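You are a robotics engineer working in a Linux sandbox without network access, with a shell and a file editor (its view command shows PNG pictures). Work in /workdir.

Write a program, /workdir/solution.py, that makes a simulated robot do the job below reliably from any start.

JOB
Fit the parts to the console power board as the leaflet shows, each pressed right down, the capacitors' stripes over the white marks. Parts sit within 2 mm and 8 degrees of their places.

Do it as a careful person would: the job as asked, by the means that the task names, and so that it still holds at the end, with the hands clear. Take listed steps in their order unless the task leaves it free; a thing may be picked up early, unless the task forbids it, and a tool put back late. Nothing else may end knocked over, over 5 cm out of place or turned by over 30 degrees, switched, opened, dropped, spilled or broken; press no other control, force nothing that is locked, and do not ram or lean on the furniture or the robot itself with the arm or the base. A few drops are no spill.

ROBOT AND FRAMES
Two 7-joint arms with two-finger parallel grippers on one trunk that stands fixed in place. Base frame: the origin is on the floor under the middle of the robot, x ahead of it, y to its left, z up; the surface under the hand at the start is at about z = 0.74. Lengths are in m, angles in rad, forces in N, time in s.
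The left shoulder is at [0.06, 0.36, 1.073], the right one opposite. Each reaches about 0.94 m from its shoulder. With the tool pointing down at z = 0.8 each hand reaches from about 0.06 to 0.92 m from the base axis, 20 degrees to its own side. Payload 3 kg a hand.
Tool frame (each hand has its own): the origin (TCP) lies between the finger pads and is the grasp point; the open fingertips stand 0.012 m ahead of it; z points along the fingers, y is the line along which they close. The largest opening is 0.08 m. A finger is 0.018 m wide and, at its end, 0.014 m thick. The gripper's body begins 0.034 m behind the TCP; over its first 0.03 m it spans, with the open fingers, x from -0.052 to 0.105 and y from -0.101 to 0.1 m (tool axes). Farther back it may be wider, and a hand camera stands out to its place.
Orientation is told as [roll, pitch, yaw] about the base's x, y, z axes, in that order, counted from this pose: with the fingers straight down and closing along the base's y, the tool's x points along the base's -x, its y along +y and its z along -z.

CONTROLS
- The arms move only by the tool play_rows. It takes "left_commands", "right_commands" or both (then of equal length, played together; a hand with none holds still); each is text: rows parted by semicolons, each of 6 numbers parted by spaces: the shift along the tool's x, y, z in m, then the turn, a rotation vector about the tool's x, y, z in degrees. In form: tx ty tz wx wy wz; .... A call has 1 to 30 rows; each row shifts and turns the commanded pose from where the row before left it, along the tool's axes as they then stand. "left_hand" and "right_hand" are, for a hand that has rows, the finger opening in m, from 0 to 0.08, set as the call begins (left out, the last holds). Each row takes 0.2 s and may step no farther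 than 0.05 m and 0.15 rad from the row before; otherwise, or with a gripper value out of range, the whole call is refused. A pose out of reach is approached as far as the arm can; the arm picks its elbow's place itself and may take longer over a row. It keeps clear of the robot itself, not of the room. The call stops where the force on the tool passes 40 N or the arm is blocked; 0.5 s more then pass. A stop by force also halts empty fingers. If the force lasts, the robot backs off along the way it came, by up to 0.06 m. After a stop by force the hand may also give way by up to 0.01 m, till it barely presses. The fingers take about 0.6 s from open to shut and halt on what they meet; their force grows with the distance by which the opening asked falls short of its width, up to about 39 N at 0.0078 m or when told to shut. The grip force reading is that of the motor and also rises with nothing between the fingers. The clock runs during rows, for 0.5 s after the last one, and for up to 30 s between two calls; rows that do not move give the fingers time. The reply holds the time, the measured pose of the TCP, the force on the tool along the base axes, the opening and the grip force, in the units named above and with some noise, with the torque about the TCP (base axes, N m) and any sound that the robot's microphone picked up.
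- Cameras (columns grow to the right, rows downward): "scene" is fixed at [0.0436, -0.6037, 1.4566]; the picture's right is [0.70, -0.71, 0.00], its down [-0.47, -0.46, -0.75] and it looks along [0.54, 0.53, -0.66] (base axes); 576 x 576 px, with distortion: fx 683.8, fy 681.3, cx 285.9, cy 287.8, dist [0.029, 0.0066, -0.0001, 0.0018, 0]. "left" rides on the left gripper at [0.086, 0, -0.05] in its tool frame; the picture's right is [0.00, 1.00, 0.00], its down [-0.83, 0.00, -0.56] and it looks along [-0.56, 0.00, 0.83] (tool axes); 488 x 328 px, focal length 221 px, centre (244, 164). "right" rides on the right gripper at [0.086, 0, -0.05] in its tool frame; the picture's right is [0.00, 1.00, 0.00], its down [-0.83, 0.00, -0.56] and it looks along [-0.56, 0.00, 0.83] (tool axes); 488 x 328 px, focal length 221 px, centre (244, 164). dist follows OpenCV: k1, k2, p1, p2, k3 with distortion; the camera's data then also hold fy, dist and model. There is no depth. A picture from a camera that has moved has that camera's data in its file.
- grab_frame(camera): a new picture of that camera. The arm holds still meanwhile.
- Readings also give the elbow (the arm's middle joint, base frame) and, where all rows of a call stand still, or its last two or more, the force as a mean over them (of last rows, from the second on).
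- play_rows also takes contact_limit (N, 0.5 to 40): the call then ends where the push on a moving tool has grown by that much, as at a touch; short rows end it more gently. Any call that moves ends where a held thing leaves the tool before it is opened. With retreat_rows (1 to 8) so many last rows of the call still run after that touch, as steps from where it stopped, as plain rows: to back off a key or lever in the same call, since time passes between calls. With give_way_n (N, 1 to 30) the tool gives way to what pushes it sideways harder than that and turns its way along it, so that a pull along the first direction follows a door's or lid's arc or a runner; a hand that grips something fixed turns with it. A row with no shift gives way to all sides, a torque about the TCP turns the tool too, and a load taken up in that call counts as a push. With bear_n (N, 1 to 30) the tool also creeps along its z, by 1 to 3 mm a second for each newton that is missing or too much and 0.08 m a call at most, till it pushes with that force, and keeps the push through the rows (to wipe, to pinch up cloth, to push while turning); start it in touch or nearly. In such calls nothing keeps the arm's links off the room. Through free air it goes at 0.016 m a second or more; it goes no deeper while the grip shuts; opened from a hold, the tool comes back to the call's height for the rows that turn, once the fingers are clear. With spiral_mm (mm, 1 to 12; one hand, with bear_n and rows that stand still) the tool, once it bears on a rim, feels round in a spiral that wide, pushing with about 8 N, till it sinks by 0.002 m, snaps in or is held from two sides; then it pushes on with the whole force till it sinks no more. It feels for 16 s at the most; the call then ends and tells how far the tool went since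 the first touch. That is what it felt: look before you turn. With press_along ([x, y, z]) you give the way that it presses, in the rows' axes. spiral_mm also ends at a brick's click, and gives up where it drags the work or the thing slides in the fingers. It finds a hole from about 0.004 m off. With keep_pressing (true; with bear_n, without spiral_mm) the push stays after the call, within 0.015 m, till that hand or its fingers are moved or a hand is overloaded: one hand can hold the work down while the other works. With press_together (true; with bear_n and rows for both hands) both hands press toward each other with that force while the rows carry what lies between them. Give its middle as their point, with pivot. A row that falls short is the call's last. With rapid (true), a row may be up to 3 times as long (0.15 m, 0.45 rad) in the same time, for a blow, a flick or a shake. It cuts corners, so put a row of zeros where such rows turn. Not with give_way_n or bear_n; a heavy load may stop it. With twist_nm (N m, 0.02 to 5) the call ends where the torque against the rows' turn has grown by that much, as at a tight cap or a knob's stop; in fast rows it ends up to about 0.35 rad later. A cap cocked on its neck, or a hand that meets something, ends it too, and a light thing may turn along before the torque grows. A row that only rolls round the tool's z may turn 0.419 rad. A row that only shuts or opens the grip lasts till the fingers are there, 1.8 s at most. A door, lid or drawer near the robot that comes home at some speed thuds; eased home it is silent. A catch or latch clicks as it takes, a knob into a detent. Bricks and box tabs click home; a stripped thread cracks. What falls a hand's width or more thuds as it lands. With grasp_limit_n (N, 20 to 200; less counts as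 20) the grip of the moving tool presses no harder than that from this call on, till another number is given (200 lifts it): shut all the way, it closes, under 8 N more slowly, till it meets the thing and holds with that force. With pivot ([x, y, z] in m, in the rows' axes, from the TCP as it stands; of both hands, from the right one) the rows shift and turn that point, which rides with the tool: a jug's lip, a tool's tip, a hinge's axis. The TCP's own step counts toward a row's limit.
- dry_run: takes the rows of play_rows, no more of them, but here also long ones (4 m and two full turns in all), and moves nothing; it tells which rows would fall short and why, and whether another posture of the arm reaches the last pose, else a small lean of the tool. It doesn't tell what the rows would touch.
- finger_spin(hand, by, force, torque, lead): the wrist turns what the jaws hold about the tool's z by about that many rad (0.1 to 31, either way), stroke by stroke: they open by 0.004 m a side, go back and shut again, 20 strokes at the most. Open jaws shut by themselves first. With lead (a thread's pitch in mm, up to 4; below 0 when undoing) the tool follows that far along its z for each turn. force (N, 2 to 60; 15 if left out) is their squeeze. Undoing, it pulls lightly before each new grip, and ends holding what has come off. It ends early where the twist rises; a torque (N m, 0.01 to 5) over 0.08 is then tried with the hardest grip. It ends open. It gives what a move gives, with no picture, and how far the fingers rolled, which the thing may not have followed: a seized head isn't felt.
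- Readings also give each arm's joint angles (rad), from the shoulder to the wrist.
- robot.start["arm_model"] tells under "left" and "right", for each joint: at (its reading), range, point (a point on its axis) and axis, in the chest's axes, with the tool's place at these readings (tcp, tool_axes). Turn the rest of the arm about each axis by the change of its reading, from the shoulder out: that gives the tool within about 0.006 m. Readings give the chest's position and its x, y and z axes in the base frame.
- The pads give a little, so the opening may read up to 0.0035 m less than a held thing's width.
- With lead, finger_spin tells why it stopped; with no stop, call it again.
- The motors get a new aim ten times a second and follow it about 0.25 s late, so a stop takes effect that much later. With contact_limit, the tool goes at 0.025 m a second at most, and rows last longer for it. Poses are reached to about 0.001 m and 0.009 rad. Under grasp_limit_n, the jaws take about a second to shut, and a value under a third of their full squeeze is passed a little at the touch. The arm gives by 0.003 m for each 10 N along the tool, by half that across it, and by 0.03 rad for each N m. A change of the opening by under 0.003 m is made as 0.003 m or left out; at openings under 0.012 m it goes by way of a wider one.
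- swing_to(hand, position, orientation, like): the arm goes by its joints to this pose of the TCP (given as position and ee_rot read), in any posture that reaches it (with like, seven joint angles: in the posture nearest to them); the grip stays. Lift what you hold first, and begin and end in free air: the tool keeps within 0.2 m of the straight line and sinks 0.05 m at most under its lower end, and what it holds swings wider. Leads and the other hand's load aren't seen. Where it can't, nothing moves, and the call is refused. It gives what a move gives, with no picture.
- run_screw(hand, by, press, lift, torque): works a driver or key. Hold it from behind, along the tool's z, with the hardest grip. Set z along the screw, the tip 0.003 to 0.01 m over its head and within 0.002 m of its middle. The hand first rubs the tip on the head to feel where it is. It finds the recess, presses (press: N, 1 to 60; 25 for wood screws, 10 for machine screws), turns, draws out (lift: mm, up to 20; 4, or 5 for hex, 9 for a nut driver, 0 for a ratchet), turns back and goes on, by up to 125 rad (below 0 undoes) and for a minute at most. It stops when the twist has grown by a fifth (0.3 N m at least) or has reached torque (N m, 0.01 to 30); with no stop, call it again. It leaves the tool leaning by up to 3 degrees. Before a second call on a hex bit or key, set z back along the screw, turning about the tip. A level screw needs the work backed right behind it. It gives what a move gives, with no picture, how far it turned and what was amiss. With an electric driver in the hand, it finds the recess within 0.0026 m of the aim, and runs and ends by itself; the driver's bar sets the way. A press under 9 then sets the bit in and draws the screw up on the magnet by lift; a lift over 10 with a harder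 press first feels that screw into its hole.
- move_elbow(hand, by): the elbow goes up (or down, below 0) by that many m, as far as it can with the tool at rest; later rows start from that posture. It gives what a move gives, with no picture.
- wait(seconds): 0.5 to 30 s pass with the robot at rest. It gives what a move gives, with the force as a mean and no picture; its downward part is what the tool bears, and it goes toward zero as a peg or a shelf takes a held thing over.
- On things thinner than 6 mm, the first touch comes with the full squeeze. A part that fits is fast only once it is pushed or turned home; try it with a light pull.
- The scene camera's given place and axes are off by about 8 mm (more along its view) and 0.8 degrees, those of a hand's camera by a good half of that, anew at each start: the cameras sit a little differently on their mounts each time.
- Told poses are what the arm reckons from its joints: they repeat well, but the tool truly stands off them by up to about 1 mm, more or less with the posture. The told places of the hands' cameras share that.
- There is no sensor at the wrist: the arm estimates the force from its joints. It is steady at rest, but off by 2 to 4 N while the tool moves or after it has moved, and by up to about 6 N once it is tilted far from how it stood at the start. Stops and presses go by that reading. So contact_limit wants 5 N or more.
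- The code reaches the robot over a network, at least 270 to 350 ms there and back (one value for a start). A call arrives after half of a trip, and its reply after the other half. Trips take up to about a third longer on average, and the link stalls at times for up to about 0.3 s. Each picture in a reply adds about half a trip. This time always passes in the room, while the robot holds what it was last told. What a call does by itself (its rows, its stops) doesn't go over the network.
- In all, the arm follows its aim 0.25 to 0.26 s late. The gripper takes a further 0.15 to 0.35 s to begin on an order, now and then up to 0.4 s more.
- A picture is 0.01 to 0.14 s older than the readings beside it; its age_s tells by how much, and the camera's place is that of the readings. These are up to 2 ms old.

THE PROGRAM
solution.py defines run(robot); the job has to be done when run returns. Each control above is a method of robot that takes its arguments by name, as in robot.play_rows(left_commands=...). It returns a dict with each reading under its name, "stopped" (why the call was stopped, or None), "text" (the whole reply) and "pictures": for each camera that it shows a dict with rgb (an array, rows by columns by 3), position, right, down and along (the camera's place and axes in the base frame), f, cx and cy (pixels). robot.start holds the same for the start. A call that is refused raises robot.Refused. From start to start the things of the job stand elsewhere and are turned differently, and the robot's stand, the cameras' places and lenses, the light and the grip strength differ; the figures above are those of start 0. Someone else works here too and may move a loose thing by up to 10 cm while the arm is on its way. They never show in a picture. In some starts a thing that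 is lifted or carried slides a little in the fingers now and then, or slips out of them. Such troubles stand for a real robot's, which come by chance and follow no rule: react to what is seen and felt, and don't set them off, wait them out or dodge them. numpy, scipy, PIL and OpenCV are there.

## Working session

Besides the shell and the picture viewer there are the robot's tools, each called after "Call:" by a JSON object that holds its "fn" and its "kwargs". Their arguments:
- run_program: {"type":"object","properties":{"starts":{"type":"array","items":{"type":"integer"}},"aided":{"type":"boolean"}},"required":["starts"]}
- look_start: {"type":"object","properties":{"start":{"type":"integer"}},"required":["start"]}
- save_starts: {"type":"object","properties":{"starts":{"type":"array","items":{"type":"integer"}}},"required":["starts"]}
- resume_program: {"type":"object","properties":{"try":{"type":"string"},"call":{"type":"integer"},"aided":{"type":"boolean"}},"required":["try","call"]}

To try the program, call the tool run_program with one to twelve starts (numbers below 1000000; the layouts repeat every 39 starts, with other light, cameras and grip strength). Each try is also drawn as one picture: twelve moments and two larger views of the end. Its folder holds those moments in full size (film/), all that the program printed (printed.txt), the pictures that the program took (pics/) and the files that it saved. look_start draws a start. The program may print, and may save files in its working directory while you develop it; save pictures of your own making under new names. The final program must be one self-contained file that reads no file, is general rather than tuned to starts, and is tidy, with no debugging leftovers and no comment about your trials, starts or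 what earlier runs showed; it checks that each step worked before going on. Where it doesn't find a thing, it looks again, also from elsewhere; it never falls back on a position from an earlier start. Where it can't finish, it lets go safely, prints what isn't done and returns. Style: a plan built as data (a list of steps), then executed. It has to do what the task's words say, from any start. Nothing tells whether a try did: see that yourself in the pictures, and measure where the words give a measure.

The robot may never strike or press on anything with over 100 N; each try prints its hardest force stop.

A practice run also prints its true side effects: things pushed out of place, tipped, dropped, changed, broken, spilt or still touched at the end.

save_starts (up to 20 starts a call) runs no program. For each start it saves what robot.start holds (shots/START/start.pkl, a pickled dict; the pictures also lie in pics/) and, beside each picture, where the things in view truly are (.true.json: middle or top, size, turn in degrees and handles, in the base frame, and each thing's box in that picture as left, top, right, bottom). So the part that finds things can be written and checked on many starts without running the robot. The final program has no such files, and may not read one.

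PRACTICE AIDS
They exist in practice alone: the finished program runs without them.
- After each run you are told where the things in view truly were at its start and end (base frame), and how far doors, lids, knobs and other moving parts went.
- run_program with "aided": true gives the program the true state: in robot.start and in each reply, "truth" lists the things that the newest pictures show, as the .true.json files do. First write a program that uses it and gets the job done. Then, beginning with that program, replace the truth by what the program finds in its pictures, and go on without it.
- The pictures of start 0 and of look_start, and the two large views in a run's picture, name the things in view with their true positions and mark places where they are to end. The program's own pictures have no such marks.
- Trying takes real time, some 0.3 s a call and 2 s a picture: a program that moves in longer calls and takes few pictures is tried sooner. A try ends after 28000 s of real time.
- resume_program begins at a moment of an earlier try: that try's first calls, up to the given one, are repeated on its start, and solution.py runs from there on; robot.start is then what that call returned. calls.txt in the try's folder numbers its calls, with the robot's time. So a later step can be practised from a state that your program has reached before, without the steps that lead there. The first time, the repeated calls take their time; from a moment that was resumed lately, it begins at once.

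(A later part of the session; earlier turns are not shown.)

View /workdir/v/a.png

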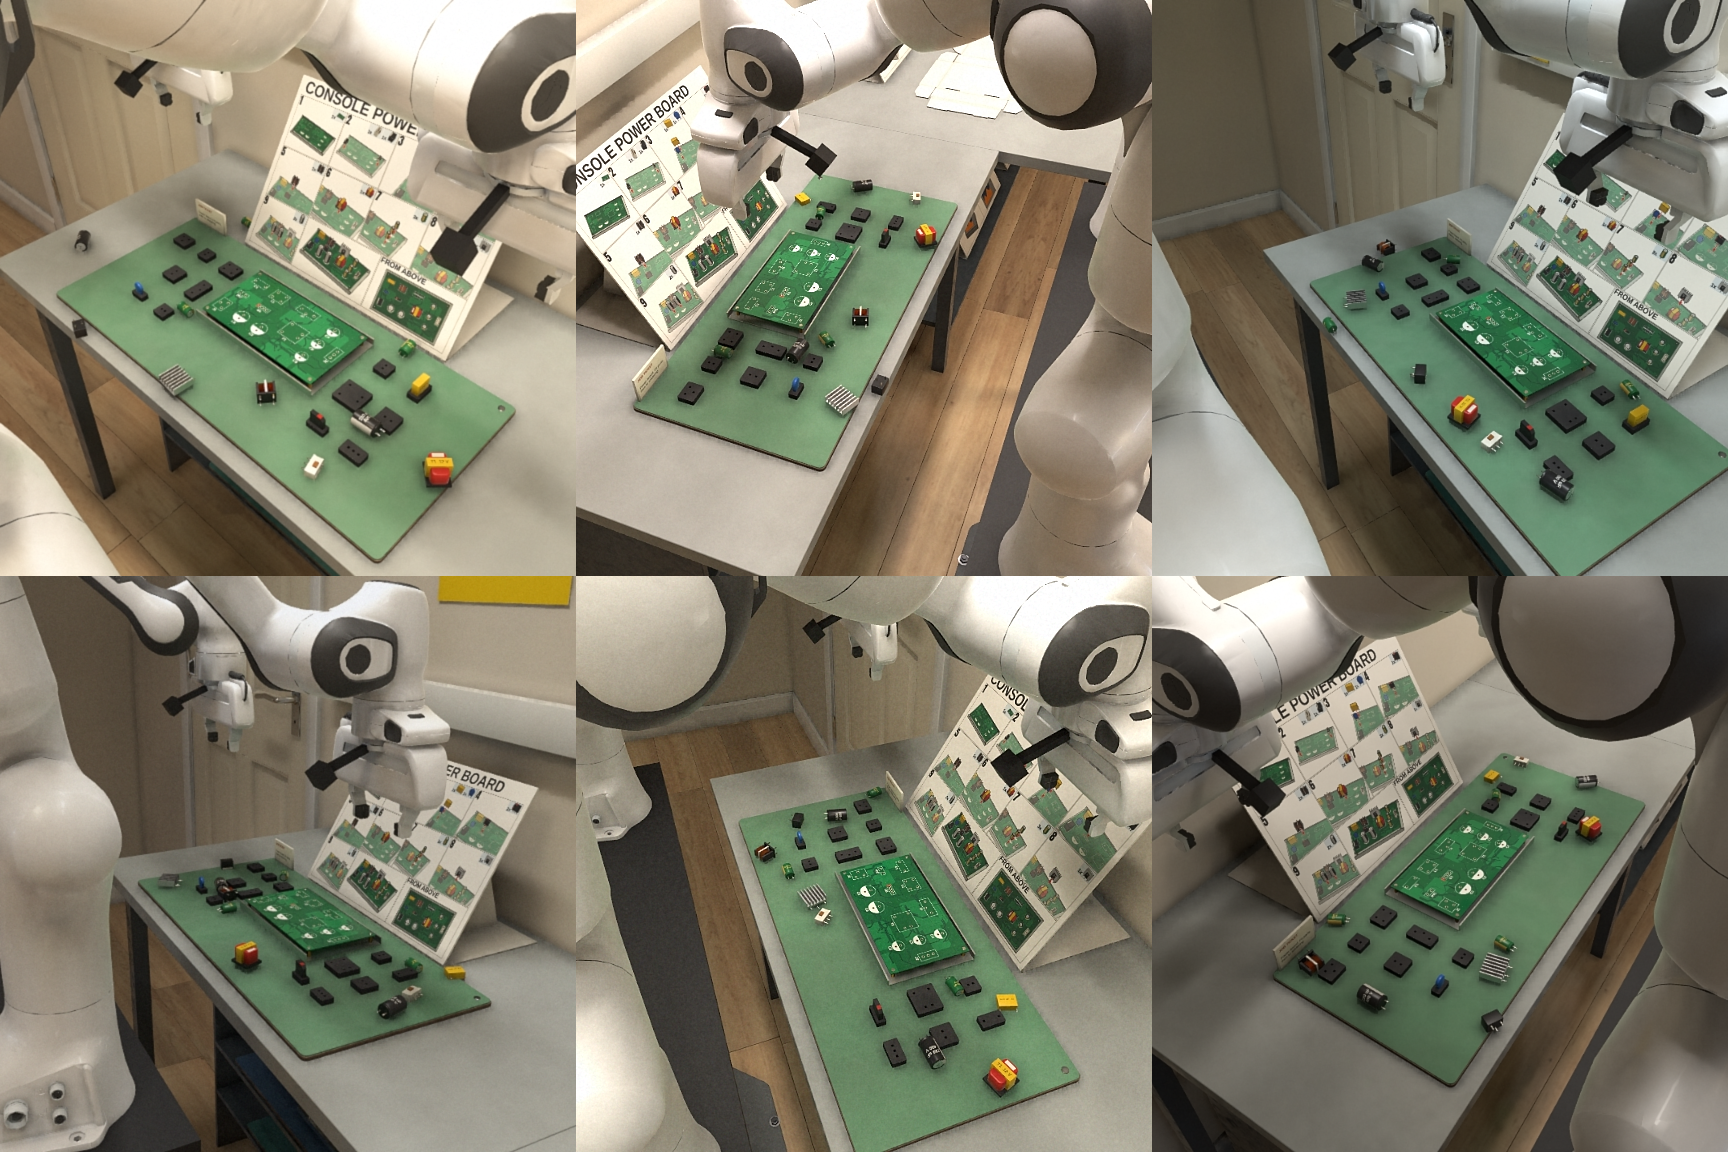

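View /workdir/v/c.png

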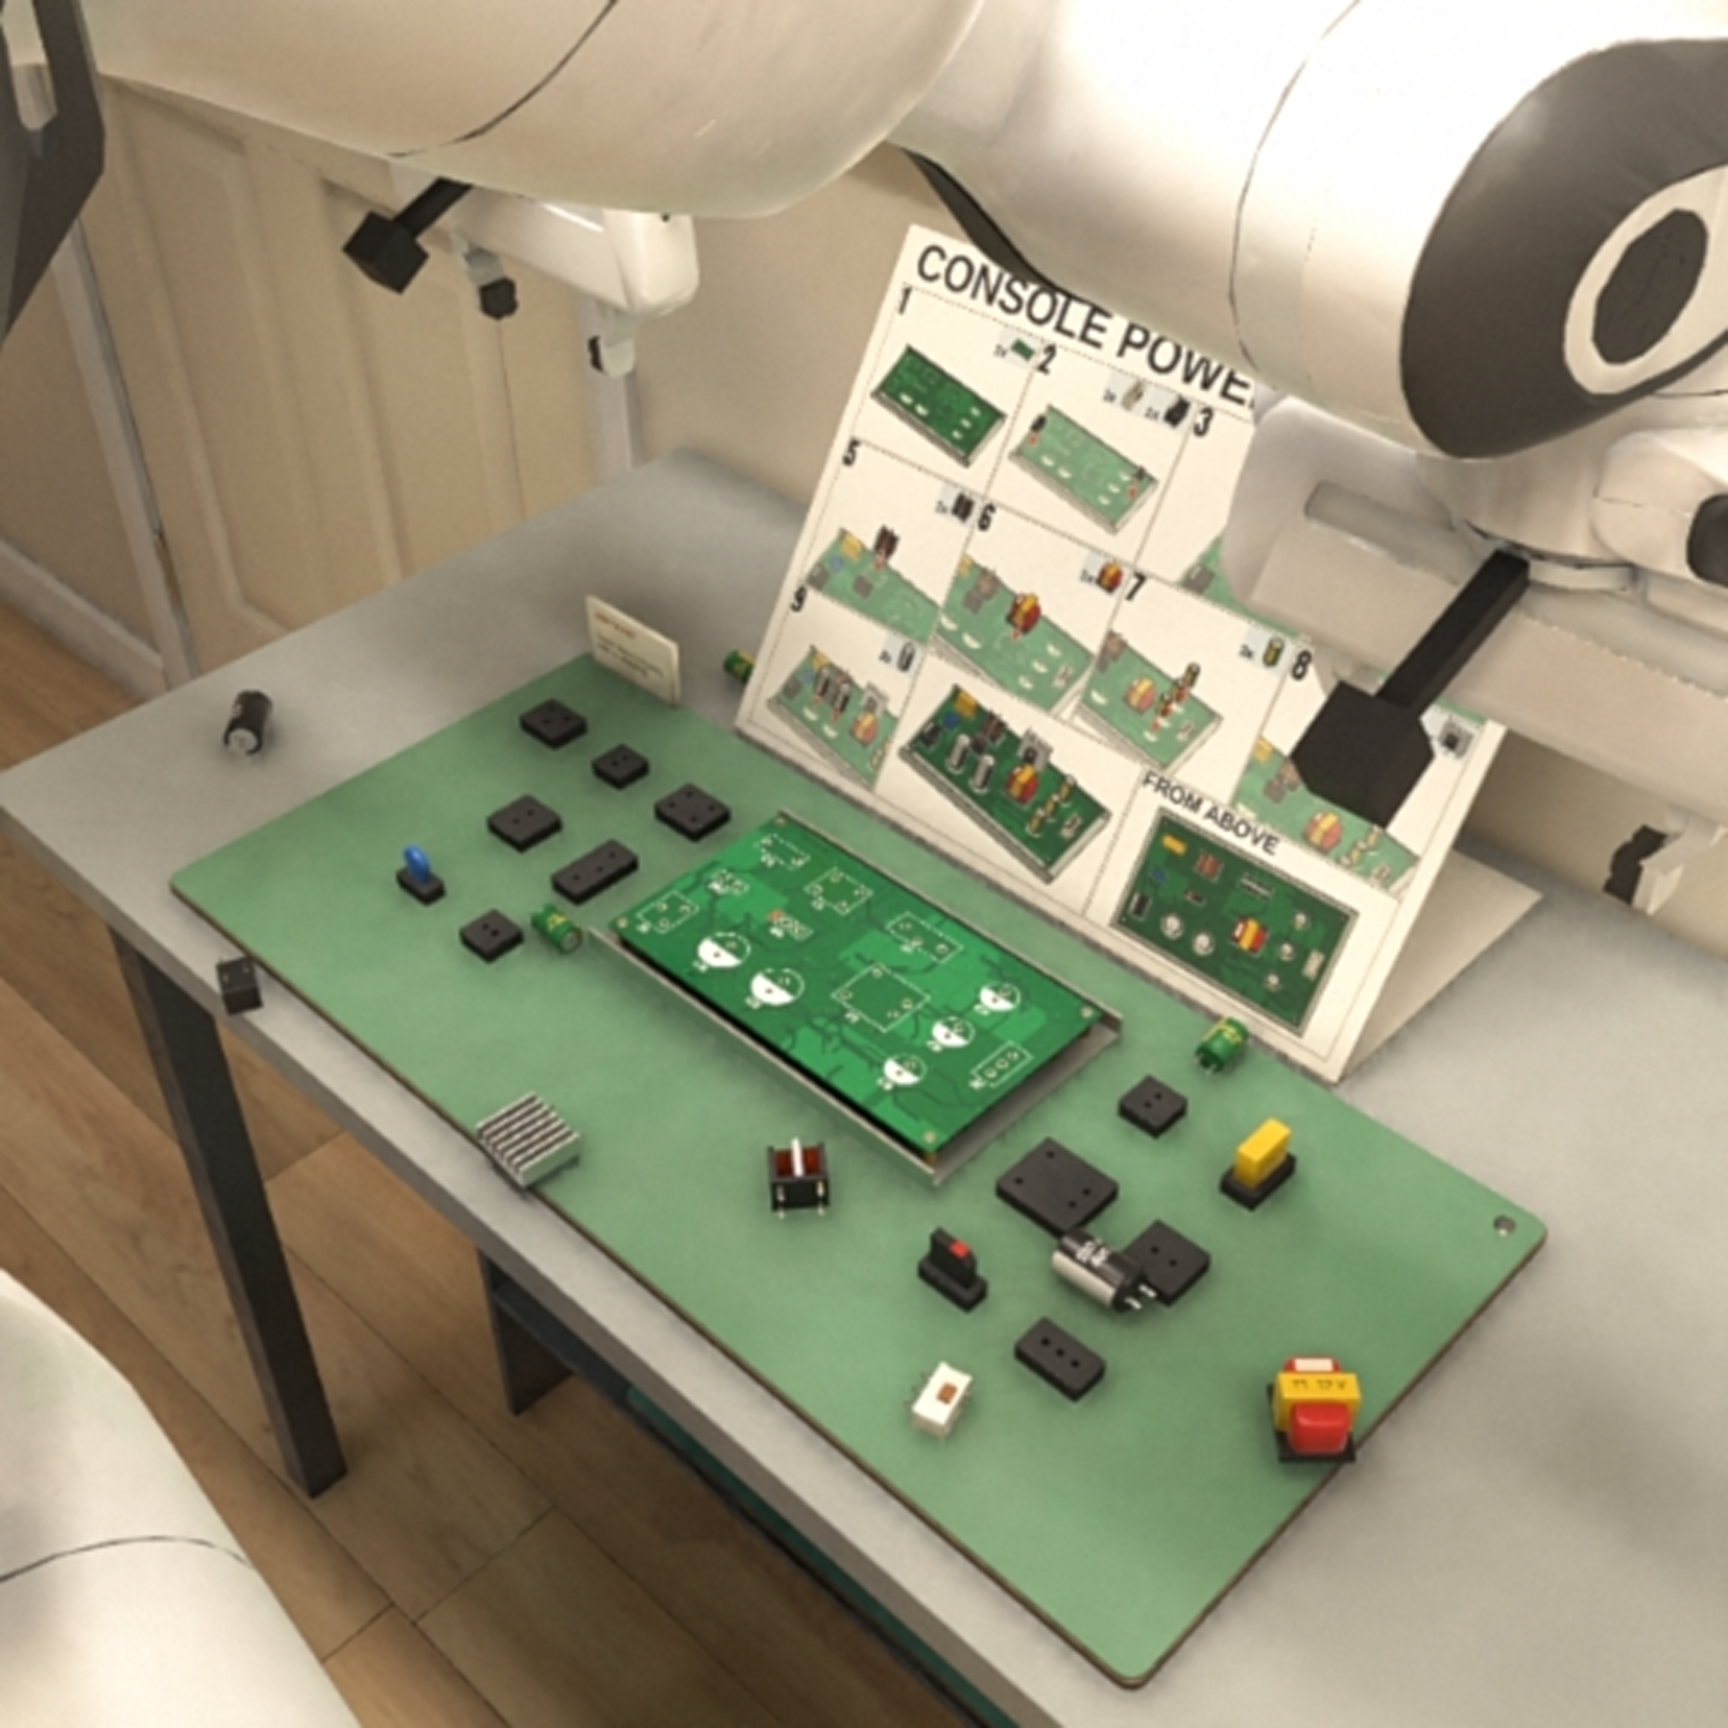

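```bash
cd /workdir; python3 -c "
import json, collections
S=collections.defaultdict(list)
for s in range(40):
    T={}
    for c in ('scene','left','right'):
        d=json.load(open(f'shots/{s}/pics/000_{c}.true.json'))
        for t in d['things']: T[(t['name'],tuple(t['centre']))]=t
    T=list(T.values())
    b=[t for t in T if t['name']=='console power board'][0]
    tr=[t for t in T if t['name']=='green job tray'][0]
    l=[t for t in T if t['name']=='leaflet'][0]
    print(s,len(T),'board',b['centre'],b['yaw'],'tray',tr['centre'][:2],tr['yaw'],'leaf',l['centre'][:2],l['yaw'])
    for t in T:
        S[t['name']].append((s,round(t['centre'][0]-b['centre'][0],3),round(t['centre'][1]-b['centre'][1],3),t['centre'][2],t['yaw'],t['tilt']))
for n,L in S.items():
    if n in('leaflet','green job tray','console power board'): continue
    print(n, collections.Counter((x[5],x[3]) for x in L).most_common())
    print('   x',min(x[1] for x in L),max(x[1] for x in L),'y',min(x[2] for x in L),max(x[2] for x in L))
"

```

```text
0 16 board [0.565, -0.09, 0.757] -90.0 tray [0.525, -0.09] -90.0 leaf [0.78, -0.09] -90.0
1 16 board [0.565, 0.01, 0.757] -90.0 tray [0.525, 0.01] -90.0 leaf [0.78, 0.01] -90.0
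2 16 board [0.565, -0.09, 0.757] -90.0 tray [0.525, -0.09] -90.0 leaf [0.78, -0.09] -90.0
3 16 board [0.515, -0.09, 0.757] -90.0 tray [0.475, -0.09] -90.0 leaf [0.73, -0.09] -90.0
4 16 board [0.465, -0.09, 0.757] -90.0 tray [0.425, -0.09] -90.0 leaf [0.683, -0.037] -90.0
5 16 board [0.465, 0.01, 0.757] -90.0 tray [0.425, 0.01] -90.0 leaf [0.682, 0.019] -89.0
6 16 board [0.665, 0.01, 0.757] -90.0 tray [0.625, 0.01] -90.0 leaf [0.88, 0.01] -90.0
7 16 board [0.665, 0.01, 0.757] -90.0 tray [0.625, 0.01] -90.0 leaf [0.88, 0.01] -90.0
8 16 board [0.465, -0.04, 0.757] -90.0 tray [0.425, -0.04] -90.0 leaf [0.68, -0.04] -90.0
9 16 board [0.465, 0.01, 0.757] -90.0 tray [0.425, 0.01] -90.0 leaf [0.684, 0.02] -90.0
10 16 board [0.665, 0.01, 0.757] -90.0 tray [0.625, 0.01] -90.0 leaf [0.88, 0.01] -90.0
11 16 board [0.565, 0.01, 0.757] -90.0 tray [0.525, 0.01] -90.0 leaf [0.78, 0.01] -90.0
12 16 board [0.615, -0.04, 0.757] -90.0 tray [0.575, -0.04] -90.0 leaf [0.83, -0.04] -90.0
13 16 board [0.465, -0.04, 0.757] -90.0 tray [0.425, -0.04] -90.0 leaf [0.683, -0.014] -90.0
14 16 board [0.565, -0.09, 0.757] -90.0 tray [0.525, -0.09] -90.0 leaf [0.78, -0.09] -90.0
15 16 board [0.515, -0.09, 0.757] -90.0 tray [0.475, -0.09] -90.0 leaf [0.73, -0.09] -90.0
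16 16 board [0.515, 0.01, 0.757] -90.0 tray [0.475, 0.01] -90.0 leaf [0.73, 0.01] -90.0
17 16 board [0.465, 0.01, 0.757] -90.0 tray [0.425, 0.01] -90.0 leaf [0.68, 0.01] -90.0
18 16 board [0.515, 0.01, 0.757] -90.0 tray [0.475, 0.01] -90.0 leaf [0.73, 0.01] -90.0
19 16 board [0.515, 0.01, 0.757] -90.0 tray [0.475, 0.01] -90.0 leaf [0.73, 0.01] -90.0
20 16 board [0.615, -0.04, 0.757] -90.0 tray [0.575, -0.04] -90.0 leaf [0.83, -0.04] -90.0
21 16 board [0.615, -0.04, 0.757] -90.0 tray [0.575, -0.04] -90.0 leaf [0.83, -0.04] -90.0
22 16 board [0.665, -0.09, 0.757] -90.0 tray [0.625, -0.09] -90.0 leaf [0.88, -0.09] -90.0
23 16 board [0.565, 0.01, 0.757] -90.0 tray [0.525, 0.01] -90.0 leaf [0.78, 0.01] -90.0
24 16 board [0.515, 0.01, 0.757] -90.0 tray [0.475, 0.01] -90.0 leaf [0.73, 0.01] -90.0
25 16 board [0.615, -0.04, 0.757] -90.0 tray [0.575, -0.04] -90.0 leaf [0.83, -0.04] -90.0
26 16 board [0.665, 0.01, 0.757] -90.0 tray [0.625, 0.01] -90.0 leaf [0.88, 0.01] -90.0
27 16 board [0.465, -0.09, 0.757] -90.0 tray [0.425, -0.09] -90.0 leaf [0.68, -0.09] -90.0
28 16 board [0.465, 0.01, 0.757] -90.0 tray [0.425, 0.01] -90.0 leaf [0.68, 0.01] -90.0Traceback (most recent call last):
  File "<string>", line 11, in <module>
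    tr=[t for t in T if t['name']=='green job tray'][0]
       ~~~~~~~~~~~~~~~~~~~~~~~~~~~~~~~~~~~~~~~~~~~~~^^^
IndexError: list index out of range
```

Call:
{"fn": "look_start", "kwargs": {"start": 6}}

```text
time: 0.0
left_position: [0.5091, 0.2407, 1.0926]
left_ee_rot: [0.0, 0.0, 0.002]
left_contact_force: [0.0, 0.0, 0.0]
left_torque: [0.0, 0.0, 0.0]
left_opening: 0.0801
left_finger_force: 0.0
left_joint angles: [0.117, -0.267, 0.134, 2.304, 0.04, 1.101, 0.229]
left_elbow: [0.0541, 0.35, 1.3988]
right_position: [0.566, -0.2282, 0.9881]
right_ee_rot: [0.0, 0.0, 0.002]
right_contact_force: [0.0, 0.0, 0.0]
right_torque: [0.0, 0.0, 0.0]
right_opening: 0.0801
right_finger_force: 0.1
right_joint angles: [0.169, 0.03, 0.086, 2.262, -0.003, 0.85, 0.255]
right_elbow: [0.1491, -0.338, 1.3859]
chest position: [-0.0001, -0.0001, 1.073]
chest axes: [[1.0, 0.0004, 0.0], [-0.0004, 1.0, 0.0], [0.0, 0.0, 1.0]]
pictures: runs/003_start6/pics/000_scene.png, runs/003_start6/pics/000_right.png, runs/003_start6/pics/000_left.png
```

```bash
cd /workdir; cat > truth.py <<'E'
import json
def truth(s):
    T={}
    for c in ('scene','left','right'):
        d=json.load(open(f'/workdir/shots/{s}/pics/000_{c}.true.json'))
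        for t in d['things']: T[(t['name'],tuple(t['centre']))]=t
    return list(T.values())
E
python3 -c "
import json, collections, pickle
from truth import truth
S=collections.defaultdict(list)
for s in range(39):
    T=truth(s)
    b=[t for t in T if t['name']=='console power board'][0]
    l=[t for t in T if t['name']=='leaflet'][0]
    d=pickle.load(open(f'shots/{s}/start.pkl','rb'))
    p=d['pictures']['scene']
    print(s,len(T),b['centre'][:2],b['yaw'],'lf',l['centre'][:2],'cam',p['position'].round(2),round(p['f']),p['rgb'].shape[:2],d['pictures']['left']['f'],d['pictures']['left']['rgb'].shape[:2], 'dist' in d['pictures']['left'])
    for t in T:
        S[t['name']].append((s,round(t['centre'][0]-b['centre'][0],3),round(t['centre'][1]-b['centre'][1],3),t['centre'][2],t['yaw'],t['tilt']))
for n,L in S.items():
    if n in('leaflet','green job tray','console power board'): continue
    print(n, collections.Counter((x[5],x[3]) for x in L).most_common())
    print('   x',min(x[1] for x in L),max(x[1] for x in L),'y',min(x[2] for x in L),max(x[2] for x in L))
"

```

```text
0 16 [0.565, -0.09] -90.0 lf [0.78, -0.09] cam [ 0.04 -0.6   1.46] 684 (576, 576) 220.8 (328, 488) False
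1 16 [0.565, 0.01] -90.0 lf [0.78, 0.01] cam [0.1  0.88 1.6 ] 770 (576, 576) 220.8 (328, 488) False
2 16 [0.565, -0.09] -90.0 lf [0.78, -0.09] cam [ 0.07 -0.63  1.37] 611 (576, 576) 220.8 (328, 488) False
3 16 [0.515, -0.09] -90.0 lf [0.73, -0.09] cam [-0.06 -1.1   1.29] 770 (576, 576) 220.8 (328, 488) False
4 16 [0.465, -0.09] -90.0 lf [0.683, -0.037] cam [ 0.17 -0.7   1.49] 629 (576, 576) 220.8 (328, 488) False
5 16 [0.465, 0.01] -90.0 lf [0.682, 0.019] cam [0.1  0.66 1.48] 648 (576, 576) 220.8 (328, 488) False
6 16 [0.665, 0.01] -90.0 lf [0.88, 0.01] cam [0.05 0.93 1.59] 770 (576, 576) 220.8 (328, 488) False
7 16 [0.665, 0.01] -90.0 lf [0.88, 0.01] cam [ 0.11 -0.58  1.38] 531 (576, 576) 220.8 (328, 488) False
8 16 [0.465, -0.04] -90.0 lf [0.68, -0.04] cam [0.16 0.71 1.35] 595 (576, 576) 220.8 (328, 488) False
9 16 [0.465, 0.01] -90.0 lf [0.684, 0.02] cam [ 0.17 -0.62  1.41] 617 (576, 576) 220.8 (328, 488) False
10 16 [0.665, 0.01] -90.0 lf [0.88, 0.01] cam [ 0.13 -0.61  1.42] 558 (576, 576) 220.8 (328, 488) False
11 16 [0.565, 0.01] -90.0 lf [0.78, 0.01] cam [0.06 0.72 1.14] 654 (576, 576) 220.8 (328, 488) False
12 16 [0.615, -0.04] -90.0 lf [0.83, -0.04] cam [0.12 0.54 1.41] 642 (576, 576) 220.8 (328, 488) False
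13 16 [0.465, -0.04] -90.0 lf [0.683, -0.014] cam [ 0.15 -0.62  1.53] 691 (576, 576) 220.8 (328, 488) False
14 16 [0.565, -0.09] -90.0 lf [0.78, -0.09] cam [ 0.28 -0.83  1.22] 606 (576, 576) 220.8 (328, 488) False
15 16 [0.515, -0.09] -90.0 lf [0.73, -0.09] cam [0.13 0.69 1.22] 651 (576, 576) 220.8 (328, 488) False
16 16 [0.515, 0.01] -90.0 lf [0.73, 0.01] cam [-0.05  0.86  1.62] 770 (576, 576) 220.8 (328, 488) False
17 16 [0.465, 0.01] -90.0 lf [0.68, 0.01] cam [0.1  0.63 1.46] 648 (576, 576) 220.8 (328, 488) False
18 16 [0.515, 0.01] -90.0 lf [0.73, 0.01] cam [0.17 0.03 1.8 ] 693 (576, 576) 220.8 (328, 488) False
19 16 [0.515, 0.01] -90.0 lf [0.73, 0.01] cam [ 0.13 -0.62  1.37] 688 (576, 576) 220.8 (328, 488) False
20 16 [0.615, -0.04] -90.0 lf [0.83, -0.04] cam [0.34 0.05 1.74] 593 (576, 576) 220.8 (328, 488) False
21 16 [0.615, -0.04] -90.0 lf [0.83, -0.04] cam [ 0.11 -0.24  2.09] 749 (576, 576) 220.8 (328, 488) False
22 16 [0.665, -0.09] -90.0 lf [0.88, -0.09] cam [0.2  0.01 1.69] 566 (576, 576) 220.8 (328, 488) False
23 16 [0.565, 0.01] -90.0 lf [0.78, 0.01] cam [0.22 0.83 1.27] 615 (576, 576) 220.8 (328, 488) False
24 16 [0.515, 0.01] -90.0 lf [0.73, 0.01] cam [0.22 0.25 1.69] 495 (576, 576) 220.8 (328, 488) False
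25 16 [0.615, -0.04] -90.0 lf [0.83, -0.04] cam [ 0.18 -0.03  1.72] 529 (576, 576) 220.8 (328, 488) False
26 16 [0.665, 0.01] -90.0 lf [0.88, 0.01] cam [ 0.09 -0.69  1.22] 543 (576, 576) 220.8 (328, 488) False
27 16 [0.465, -0.09] -90.0 lf [0.68, -0.09] cam [0.05 0.63 1.35] 770 (576, 576) 220.8 (328, 488) False
28 16 [0.465, 0.01] -90.0 lf [0.68, 0.01] cam [ 0.15 -0.63  1.37] 584 (576, 576) 220.8 (328, 488) False
29 15 [0.465, 0.01] -90.0 lf [0.68, 0.01] cam [ 0.   -1.1   1.32] 770 (576, 576) 220.8 (328, 488) False
30 16 [0.515, -0.09] -90.0 lf [0.73, -0.09] cam [0.06 0.71 1.09] 770 (576, 576) 220.8 (328, 488) False
31 16 [0.565, -0.09] -90.0 lf [0.78, -0.09] cam [ 0.03 -0.58  1.46] 770 (576, 576) 220.8 (328, 488) False
32 16 [0.565, 0.01] -90.0 lf [0.78, 0.01] cam [ 0.13 -0.68  1.35] 568 (576, 576) 220.8 (328, 488) False
33 16 [0.515, 0.01] -90.0 lf [0.732, -0.006] cam [0.14 0.01 1.74] 694 (576, 576) 220.8 (328, 488) False
34 16 [0.565, 0.01] -90.0 lf [0.78, 0.01] cam [0.21 0.69 1.4 ] 644 (576, 576) 220.8 (328, 488) False
35 16 [0.465, -0.09] -90.0 lf [0.68, -0.09] cam [-0.01 -0.67  1.39] 770 (576, 576) 220.8 (328, 488) False
36 16 [0.565, -0.04] -90.0 lf [0.78, -0.04] cam [0.13 0.66 1.4 ] 616 (576, 576) 220.8 (328, 488) False
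37 16 [0.515, -0.04] -90.0 lf [0.73, -0.04] cam [ 0.22 -0.73  1.22] 607 (576, 576) 220.8 (328, 488) False
38 16 [0.515, -0.04] -90.0 lf [0.73, -0.04] cam [0.11 0.67 1.38] 618 (576, 576) 220.8 (328, 488) False
mains connector [((90, 0.757), 29), ((90, 0.749), 5), ((180, 0.751), 3), ((90, 0.752), 1), ((87, 0.754), 1)]
   x -0.209 0.09 y 0.001 0.358
disc varistor [((0, 0.763), 39)]
   x -0.1 -0.1 y 0.22 0.22
film capacitor [((90, 0.753), 29), ((0, 0.763), 5), ((101, 0.756), 2), ((86, 0.75), 1), ((100, 0.756), 1), ((102, 0.756), 1)]
   x 0.017 0.123 y -0.311 -0.187
copper choke [((90, 0.758), 35), ((90, 0.75), 2), ((11, 0.766), 1), ((67, 0.753), 1)]
   x -0.182 0.107 y -0.106 0.37
bridge rectifier [((0, 0.763), 39)]
   x -0.1 -0.1 y -0.16 -0.16
large capacitor [((90, 0.759), 65), ((0, 0.771), 6), ((89, 0.759), 3), ((0, 0.772), 2), ((90, 0.751), 1), ((94, 0.76), 1)]
   x -0.146 0.027 y -0.317 0.415
transistor heat sink [((90, 0.756), 35), ((106, 0.755), 1), ((96, 0.758), 1), ((92, 0.754), 1), ((106, 0.753), 1)]
   x -0.197 0.084 y -0.12 0.343
transformer [((0, 0.765), 35), ((8, 0.767), 1), ((4, 0.766), 1), ((90, 0.755), 1), ((36, 0.762), 1)]
   x -0.181 0.113 y -0.357 0.105
small capacitor [((90, 0.756), 89), ((0, 0.766), 16), ((90, 0.748), 7), ((94, 0.757), 4), ((65, 0.751), 1)]
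   x -0.211 0.16 y -0.241 0.356
output connector [((90, 0.755), 36), ((104, 0.757), 1), ((180, 0.75), 1), ((51, 0.748), 1)]
   x -0.206 0.108 y -0.318 0.095
```

View /workdir/runs/003_start6/pics/000_scene.png

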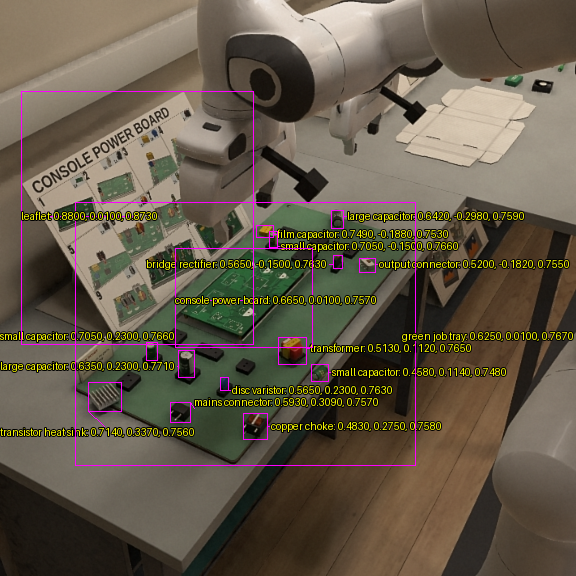

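```bash
cd /workdir; cat > devlib.py <<'E'
import numpy as np, pickle, cv2
from scipy.spatial.transform import Rotation as Rot
R0=np.diag([-1.,1,-1])
def rpy(r,p,y): return Rot.from_euler('xyz',[r,p,y],degrees=True).as_matrix()@R0
class Bot:
    def __init__(s,robot):
        s.r=robot; s.last=robot.start; s.n=0; s.log=[]
    def pose(s,h):
        return np.array(s.last[h+'_position']), Rot.from_euler('xyz',s.last[h+'_ee_rot']).as_matrix()@R0
    def rows(s,p0,Ra,p1,Rb,step=0.04,ang=0.13):
        rv=Rot.from_matrix(Ra.T@Rb).as_rotvec()
        n=int(max(1,np.ceil(np.linalg.norm(p1-p0)/step),np.ceil(np.linalg.norm(rv)/ang)))
        out=[];R=Ra
        for i in range(n):
            t=R.T@(p1-p0)/n
            out.append(list(t)+list(np.degrees(rv/n)))
            R=R@Rot.from_rotvec(rv/n).as_matrix()
        return out
    def txt(s,rows): return '; '.join(' '.join('%.6f'%v for v in r) for r in rows)
    def move(s,h,p,R=None,grip=None,step=0.04,**kw):
        p0,Ra=s.pose(h)
        if R is None: R=Ra
        rows=s.rows(p0,Ra,np.array(p,float),R,step)
        for i in range(0,len(rows),30):
            a={h+'_commands':s.txt(rows[i:i+30])}
            if grip is not None: a[h+'_hand']=grip
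            s.last=s.r.play_rows(**a,**kw)
            if s.last['stopped']: print('STOP',s.last['stopped']); break
        q,Rq=s.pose(h)
        print(h,'move',np.round(p,4),'err mm',np.round((q-p)*1e3,1),'deg',np.round(np.degrees(Rot.from_matrix(Rq@R.T).as_rotvec()),2),'F',s.last[h+'_contact_force'],'t',s.last['time'],'pics',list(s.last.get('pictures',{})))
        return s.last
    def shot(s,cam,tag=''):
        r=s.r.grab_frame(camera=cam)
        s.log.append((tag,cam,r))
        return r
    def save(s,name='log.pkl'):
        pickle.dump(s.log,open(name,'wb'))
E
cat > solution.py <<'E'
import sys, os, time
sys.path.insert(0,'/workdir')
from devlib import *
def run(robot):
    print(os.getcwd(), os.cpu_count())
    b=Bot(robot)
    T=robot.start['truth']
    bx,by,_=[t for t in T if t['name']=='console power board'][0]['centre']
    r=b.move('left',[0.45,0.45,1.05],rpy(0,0,0))
    print(r.keys()); print(r['text'])
    CAM=np.array([0.086,0,-0.05])
    def camto(h,c,R,tag):
        b.move(h,np.array(c)-R@CAM,R)
        r=b.shot(h,tag)
        return r
    r=camto('right',[bx-0.12,by,1.0],rpy(0,-34,0),'leafall')
    print(r.keys()); print(r['text'])
    for z,dx in ((0.985,0.045),(0.90,0.015)):
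        for dy in (0.11,-0.11) if z>0.95 else (-0.11,0.11):
            camto('right',[bx+dx,by+dy,z],rpy(0,-30,0),'leaf')
    for dy in (0.0,-0.13):
        camto('right',[bx+0.02,by+dy,0.89],rpy(0,-15,0),'leaf')
    b.move('right',[bx-0.05,by,0.92],rpy(0,0,0))
    camto('right',[bx-0.05,by,0.92],rpy(0,15,0),'board')
    camto('right',[bx-0.05,by+0.055,0.865],rpy(0,5,0),'board')
    camto('right',[bx-0.05,by-0.055,0.865],rpy(0,5,0),'board')
    b.save()
E
```

```text
(no output)
```

Call:
{"fn": "run_program", "kwargs": {"starts": [6], "aided": true}}

```text
start 6: the program ran to its end; ended at 29 s after 22 calls; force stops 0; side effects: none; picture: runs/004_start6/film.png
truly, at the start (base frame, m): mains connector middle [0.593, 0.309, 0.757], turned 64.0 degrees; disc varistor middle [0.565, 0.23, 0.763], turned -90.0 degrees; film capacitor middle [0.749, -0.188, 0.753], turned -83.0 degrees; copper choke middle [0.483, 0.275, 0.758], turned 6.0 degrees; bridge rectifier middle [0.565, -0.15, 0.763], turned 90.0 degrees; large capacitor middle [0.635, 0.23, 0.771], turned -90.0 degrees; large capacitor middle [0.642, -0.298, 0.759], turned -132.0 degrees; transistor heat sink middle [0.714, 0.337, 0.756], turned -112.0 degrees; transformer middle [0.513, 0.112, 0.765], turned 165.0 degrees; small capacitor middle [0.705, 0.23, 0.766], turned 90.0 degrees; small capacitor middle [0.705, -0.15, 0.766], turned -90.0 degrees; small capacitor middle [0.458, 0.114, 0.748], turned 170.0 degrees; output connector middle [0.52, -0.182, 0.755], turned -120.0 degrees; console power board middle [0.665, 0.01, 0.757], turned -90.0 degrees; green job tray middle [0.625, 0.01, 0.767], turned -90.0 degrees; leaflet middle [0.88, 0.01, 0.873], turned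 -90.0 degrees
truly, at the end (base frame, m): mains connector middle [0.593, 0.309, 0.757], turned 64.0 degrees; disc varistor middle [0.565, 0.23, 0.763], turned -90.0 degrees; film capacitor middle [0.749, -0.188, 0.753], turned -83.0 degrees; copper choke middle [0.483, 0.275, 0.758], turned 6.0 degrees; bridge rectifier middle [0.565, -0.15, 0.763], turned 90.0 degrees; large capacitor middle [0.635, 0.23, 0.771], turned -90.0 degrees; large capacitor middle [0.642, -0.298, 0.759], turned -132.0 degrees; transistor heat sink middle [0.714, 0.337, 0.756], turned -112.0 degrees; transformer middle [0.513, 0.112, 0.765], turned 165.0 degrees; small capacitor middle [0.705, 0.23, 0.766], turned 90.0 degrees; small capacitor middle [0.705, -0.15, 0.766], turned -90.0 degrees; small capacitor middle [0.458, 0.114, 0.748], turned 170.0 degrees; output connector middle [0.52, -0.182, 0.755], turned -120.0 degrees; console power board middle [0.665, 0.01, 0.757], turned -90.0 degrees; green job tray middle [0.625, 0.01, 0.767], turned -90.0 degrees; leaflet middle [0.88, 0.01, 0.873], turned -90.0 degrees
'left_contact_force', 'left_torque', 'left_opening', 'left_finger_force', 'left_joint angles', 'left_elbow', 'right_position', 'right_ee_rot', 'right_contact_force', 'right_torque', 'right_opening', 'right_finger_force', 'right_joint angles', 'right_elbow', "left joints allow a turn about the tool's z of", 'chest position', 'chest axes', 'truth', 'pictures'])
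time: 1.9
left_position: [0.4504, 0.4503, 1.0504]
left_ee_rot: [-0.004, -0.002, 0.0]
left_contact_force: [-2.8, 0.1, 0.2]
left_torque: [0.04, -0.33, -0.01]
left_opening: 0.0801
left_finger_force: 0.0
left_joint angles: [-0.072, -0.431, -0.152, 2.566, -0.072, 1.002, -0.171]
left_elbow: [0.001, 0.368, 1.394]
right_position: [0.566, -0.2286, 0.988]
right_ee_rot: [0.0, 0.0, 0.002]
right_contact_force: [-0.1, 0.5, -0.9]
right_torque: [-0.09, -0.03, -0.04]
right_opening: 0.0801
right_finger_force: 0.0
right_joint angles: [0.169, 0.03, 0.086, 2.262, -0.003, 0.85, 0.255]
right_elbow: [0.1491, -0.338, 1.3859]
left joints allow a turn about the tool's z of: [4.189, -3.142]
chest position: [-0.0001, -0.0002, 1.073]
chest axes: [[1.0, 0.0, 0.0], [0.0, 1.0, 0.0001], [0.0, -0.0001, 1.0]]
right move [0.6443 0.01   1.0066] err mm [0.2 0.5 0.7] deg [ 0.14  0.19 -0.36] F [-0.9, -0.3, -0.9] t 4.2 pics []
dict_keys(['stopped', 'text', 'taken', 'truth', 'pictures'])
taken
right move [0.8095 0.12   0.9847] err mm [-6.7 -3.   0.8] deg [-0.1  -0.31  0.4 ] F [2.4, -0.7, -0.4] t 6.8 pics []
right move [ 0.8095 -0.1     0.9847] err mm [-0.2  0.5 -0.3] deg [-0.   -0.14 -0.11] F [1.5, -1.3, -0.6] t 10.3 pics []
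right move [ 0.7795 -0.1     0.8997] err mm [-0.5 -1.   0. ] deg [ 0.05 -0.14 -0.09] F [-0.9, -1.2, -2.0] t 13.2 pics []
right move [0.7795 0.12   0.8997] err mm [-0.5  0.2 -0.2] deg [ 0.1   0.21 -0.06] F [2.3, -1.6, -2.6] t 15.9 pics []
right move [0.781 0.01  0.864] err mm [-0.   0.7  0.8] deg [-0.22 -0.13  0.23] F [0.9, 2.4, -1.4] t 17.8 pics []
right move [ 0.781 -0.12   0.864] err mm [-0.  -0.6  0.4] deg [ 0.22 -0.01  0.29] F [0.0, -1.0, -0.3] t 20.0 pics []
right move [0.615 0.01  0.92 ] err mm [ 1.1  0.2 -0.5] deg [-0.46  0.12 -0.29] F [-0.4, 0.8, -0.9] t 22.6 pics []
right move [0.6851 0.01   0.8494] err mm [ 0.7  1.1 -0.8] deg [ 0.11  0.18 -0.03] F [-1.6, 2.2, -1.0] t 24.2 pics []
right move [0.6963 0.065  0.8077] err mm [-0.3 -0.5  1.2] deg [ 0.29  0.1  -0.03] F [-1.0, 1.1, -0.9] t 26.2 pics []
right move [ 0.6963 -0.045   0.8077] err mm [ 0.3  0.6 -0.3] deg [ 0.11 -0.36 -0.01] F [0.7, -1.6, -3.3] t 28.2 pics []
```

```bash
cd /workdir; ls runs/004_start6 runs/004_start6/pics; head -3 runs/004_start6/printed.txt | cut -c1-400; head -8 runs/004_start6/calls.txt | cut -c1-200; python3 -c "
import cv2, numpy as np, pickle
L=pickle.load(open('runs/004_start6/log.pkl','rb'))
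ims=[cv2.resize(cv2.rotate(r['pictures'][c]['rgb'][:,:,::-1],cv2.ROTATE_180),None,fx=1.7,fy=1.7,interpolation=cv2.INTER_CUBIC) for t,c,r in L]
cv2.imwrite('v/a.png', np.vstack([np.hstack([ims[1],ims[2]]),np.hstack([ims[4],ims[3]]),np.hstack([ims[5],ims[6]])]))
cv2.imwrite('v/b.png', np.vstack([np.hstack([ims[0],ims[7]]),np.hstack([ims[8],ims[9]])]))
"
```

```text
runs/004_start6:
calls.txt
film
film.png
log.pkl
pics
printed.txt
solution.py

runs/004_start6/pics:
000_left.json
000_left.png
000_right.json
000_right.png
000_scene.json
000_scene.png
003_right.json
003_right.png
006_right.json
006_right.png
008_right.json
008_right.png
011_right.json
011_right.png
013_right.json
013_right.png
015_right.json
015_right.png
018_right.json
018_right.png
021_right.json
021_right.png
024_right.json
024_right.png
026_right.json
026_right.png
/workdir/runs/004_start6 2
left move [0.45 0.45 1.05] err mm [0.4 0.3 0.4] deg [-0.23 -0.11 -0.  ] F [-2.8, 0.1, 0.2] t 1.9 pics []
dict_keys(['stopped', 'text', 'time', 'left_position', 'left_ee_rot', 'left_contact_force', 'left_torque', 'left_opening', 'left_finger_force', 'left_joint angles', 'left_elbow', 'right_position', 'right_ee_rot', 'right_contact_force', 'right_torque', 'right_opening', 'right_finger_force', 'right_joint angles', 'right_elbow', "left joints allow a turn about the tool's z of", 'chest position', 'che
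1 1.9 s play_rows
2 4.2 s play_rows
3 4.5 s grab_frame
4 6.8 s play_rows
5 7.2 s grab_frame
6 10.3 s play_rows
7 10.7 s grab_frame
8 13.2 s play_rows
```

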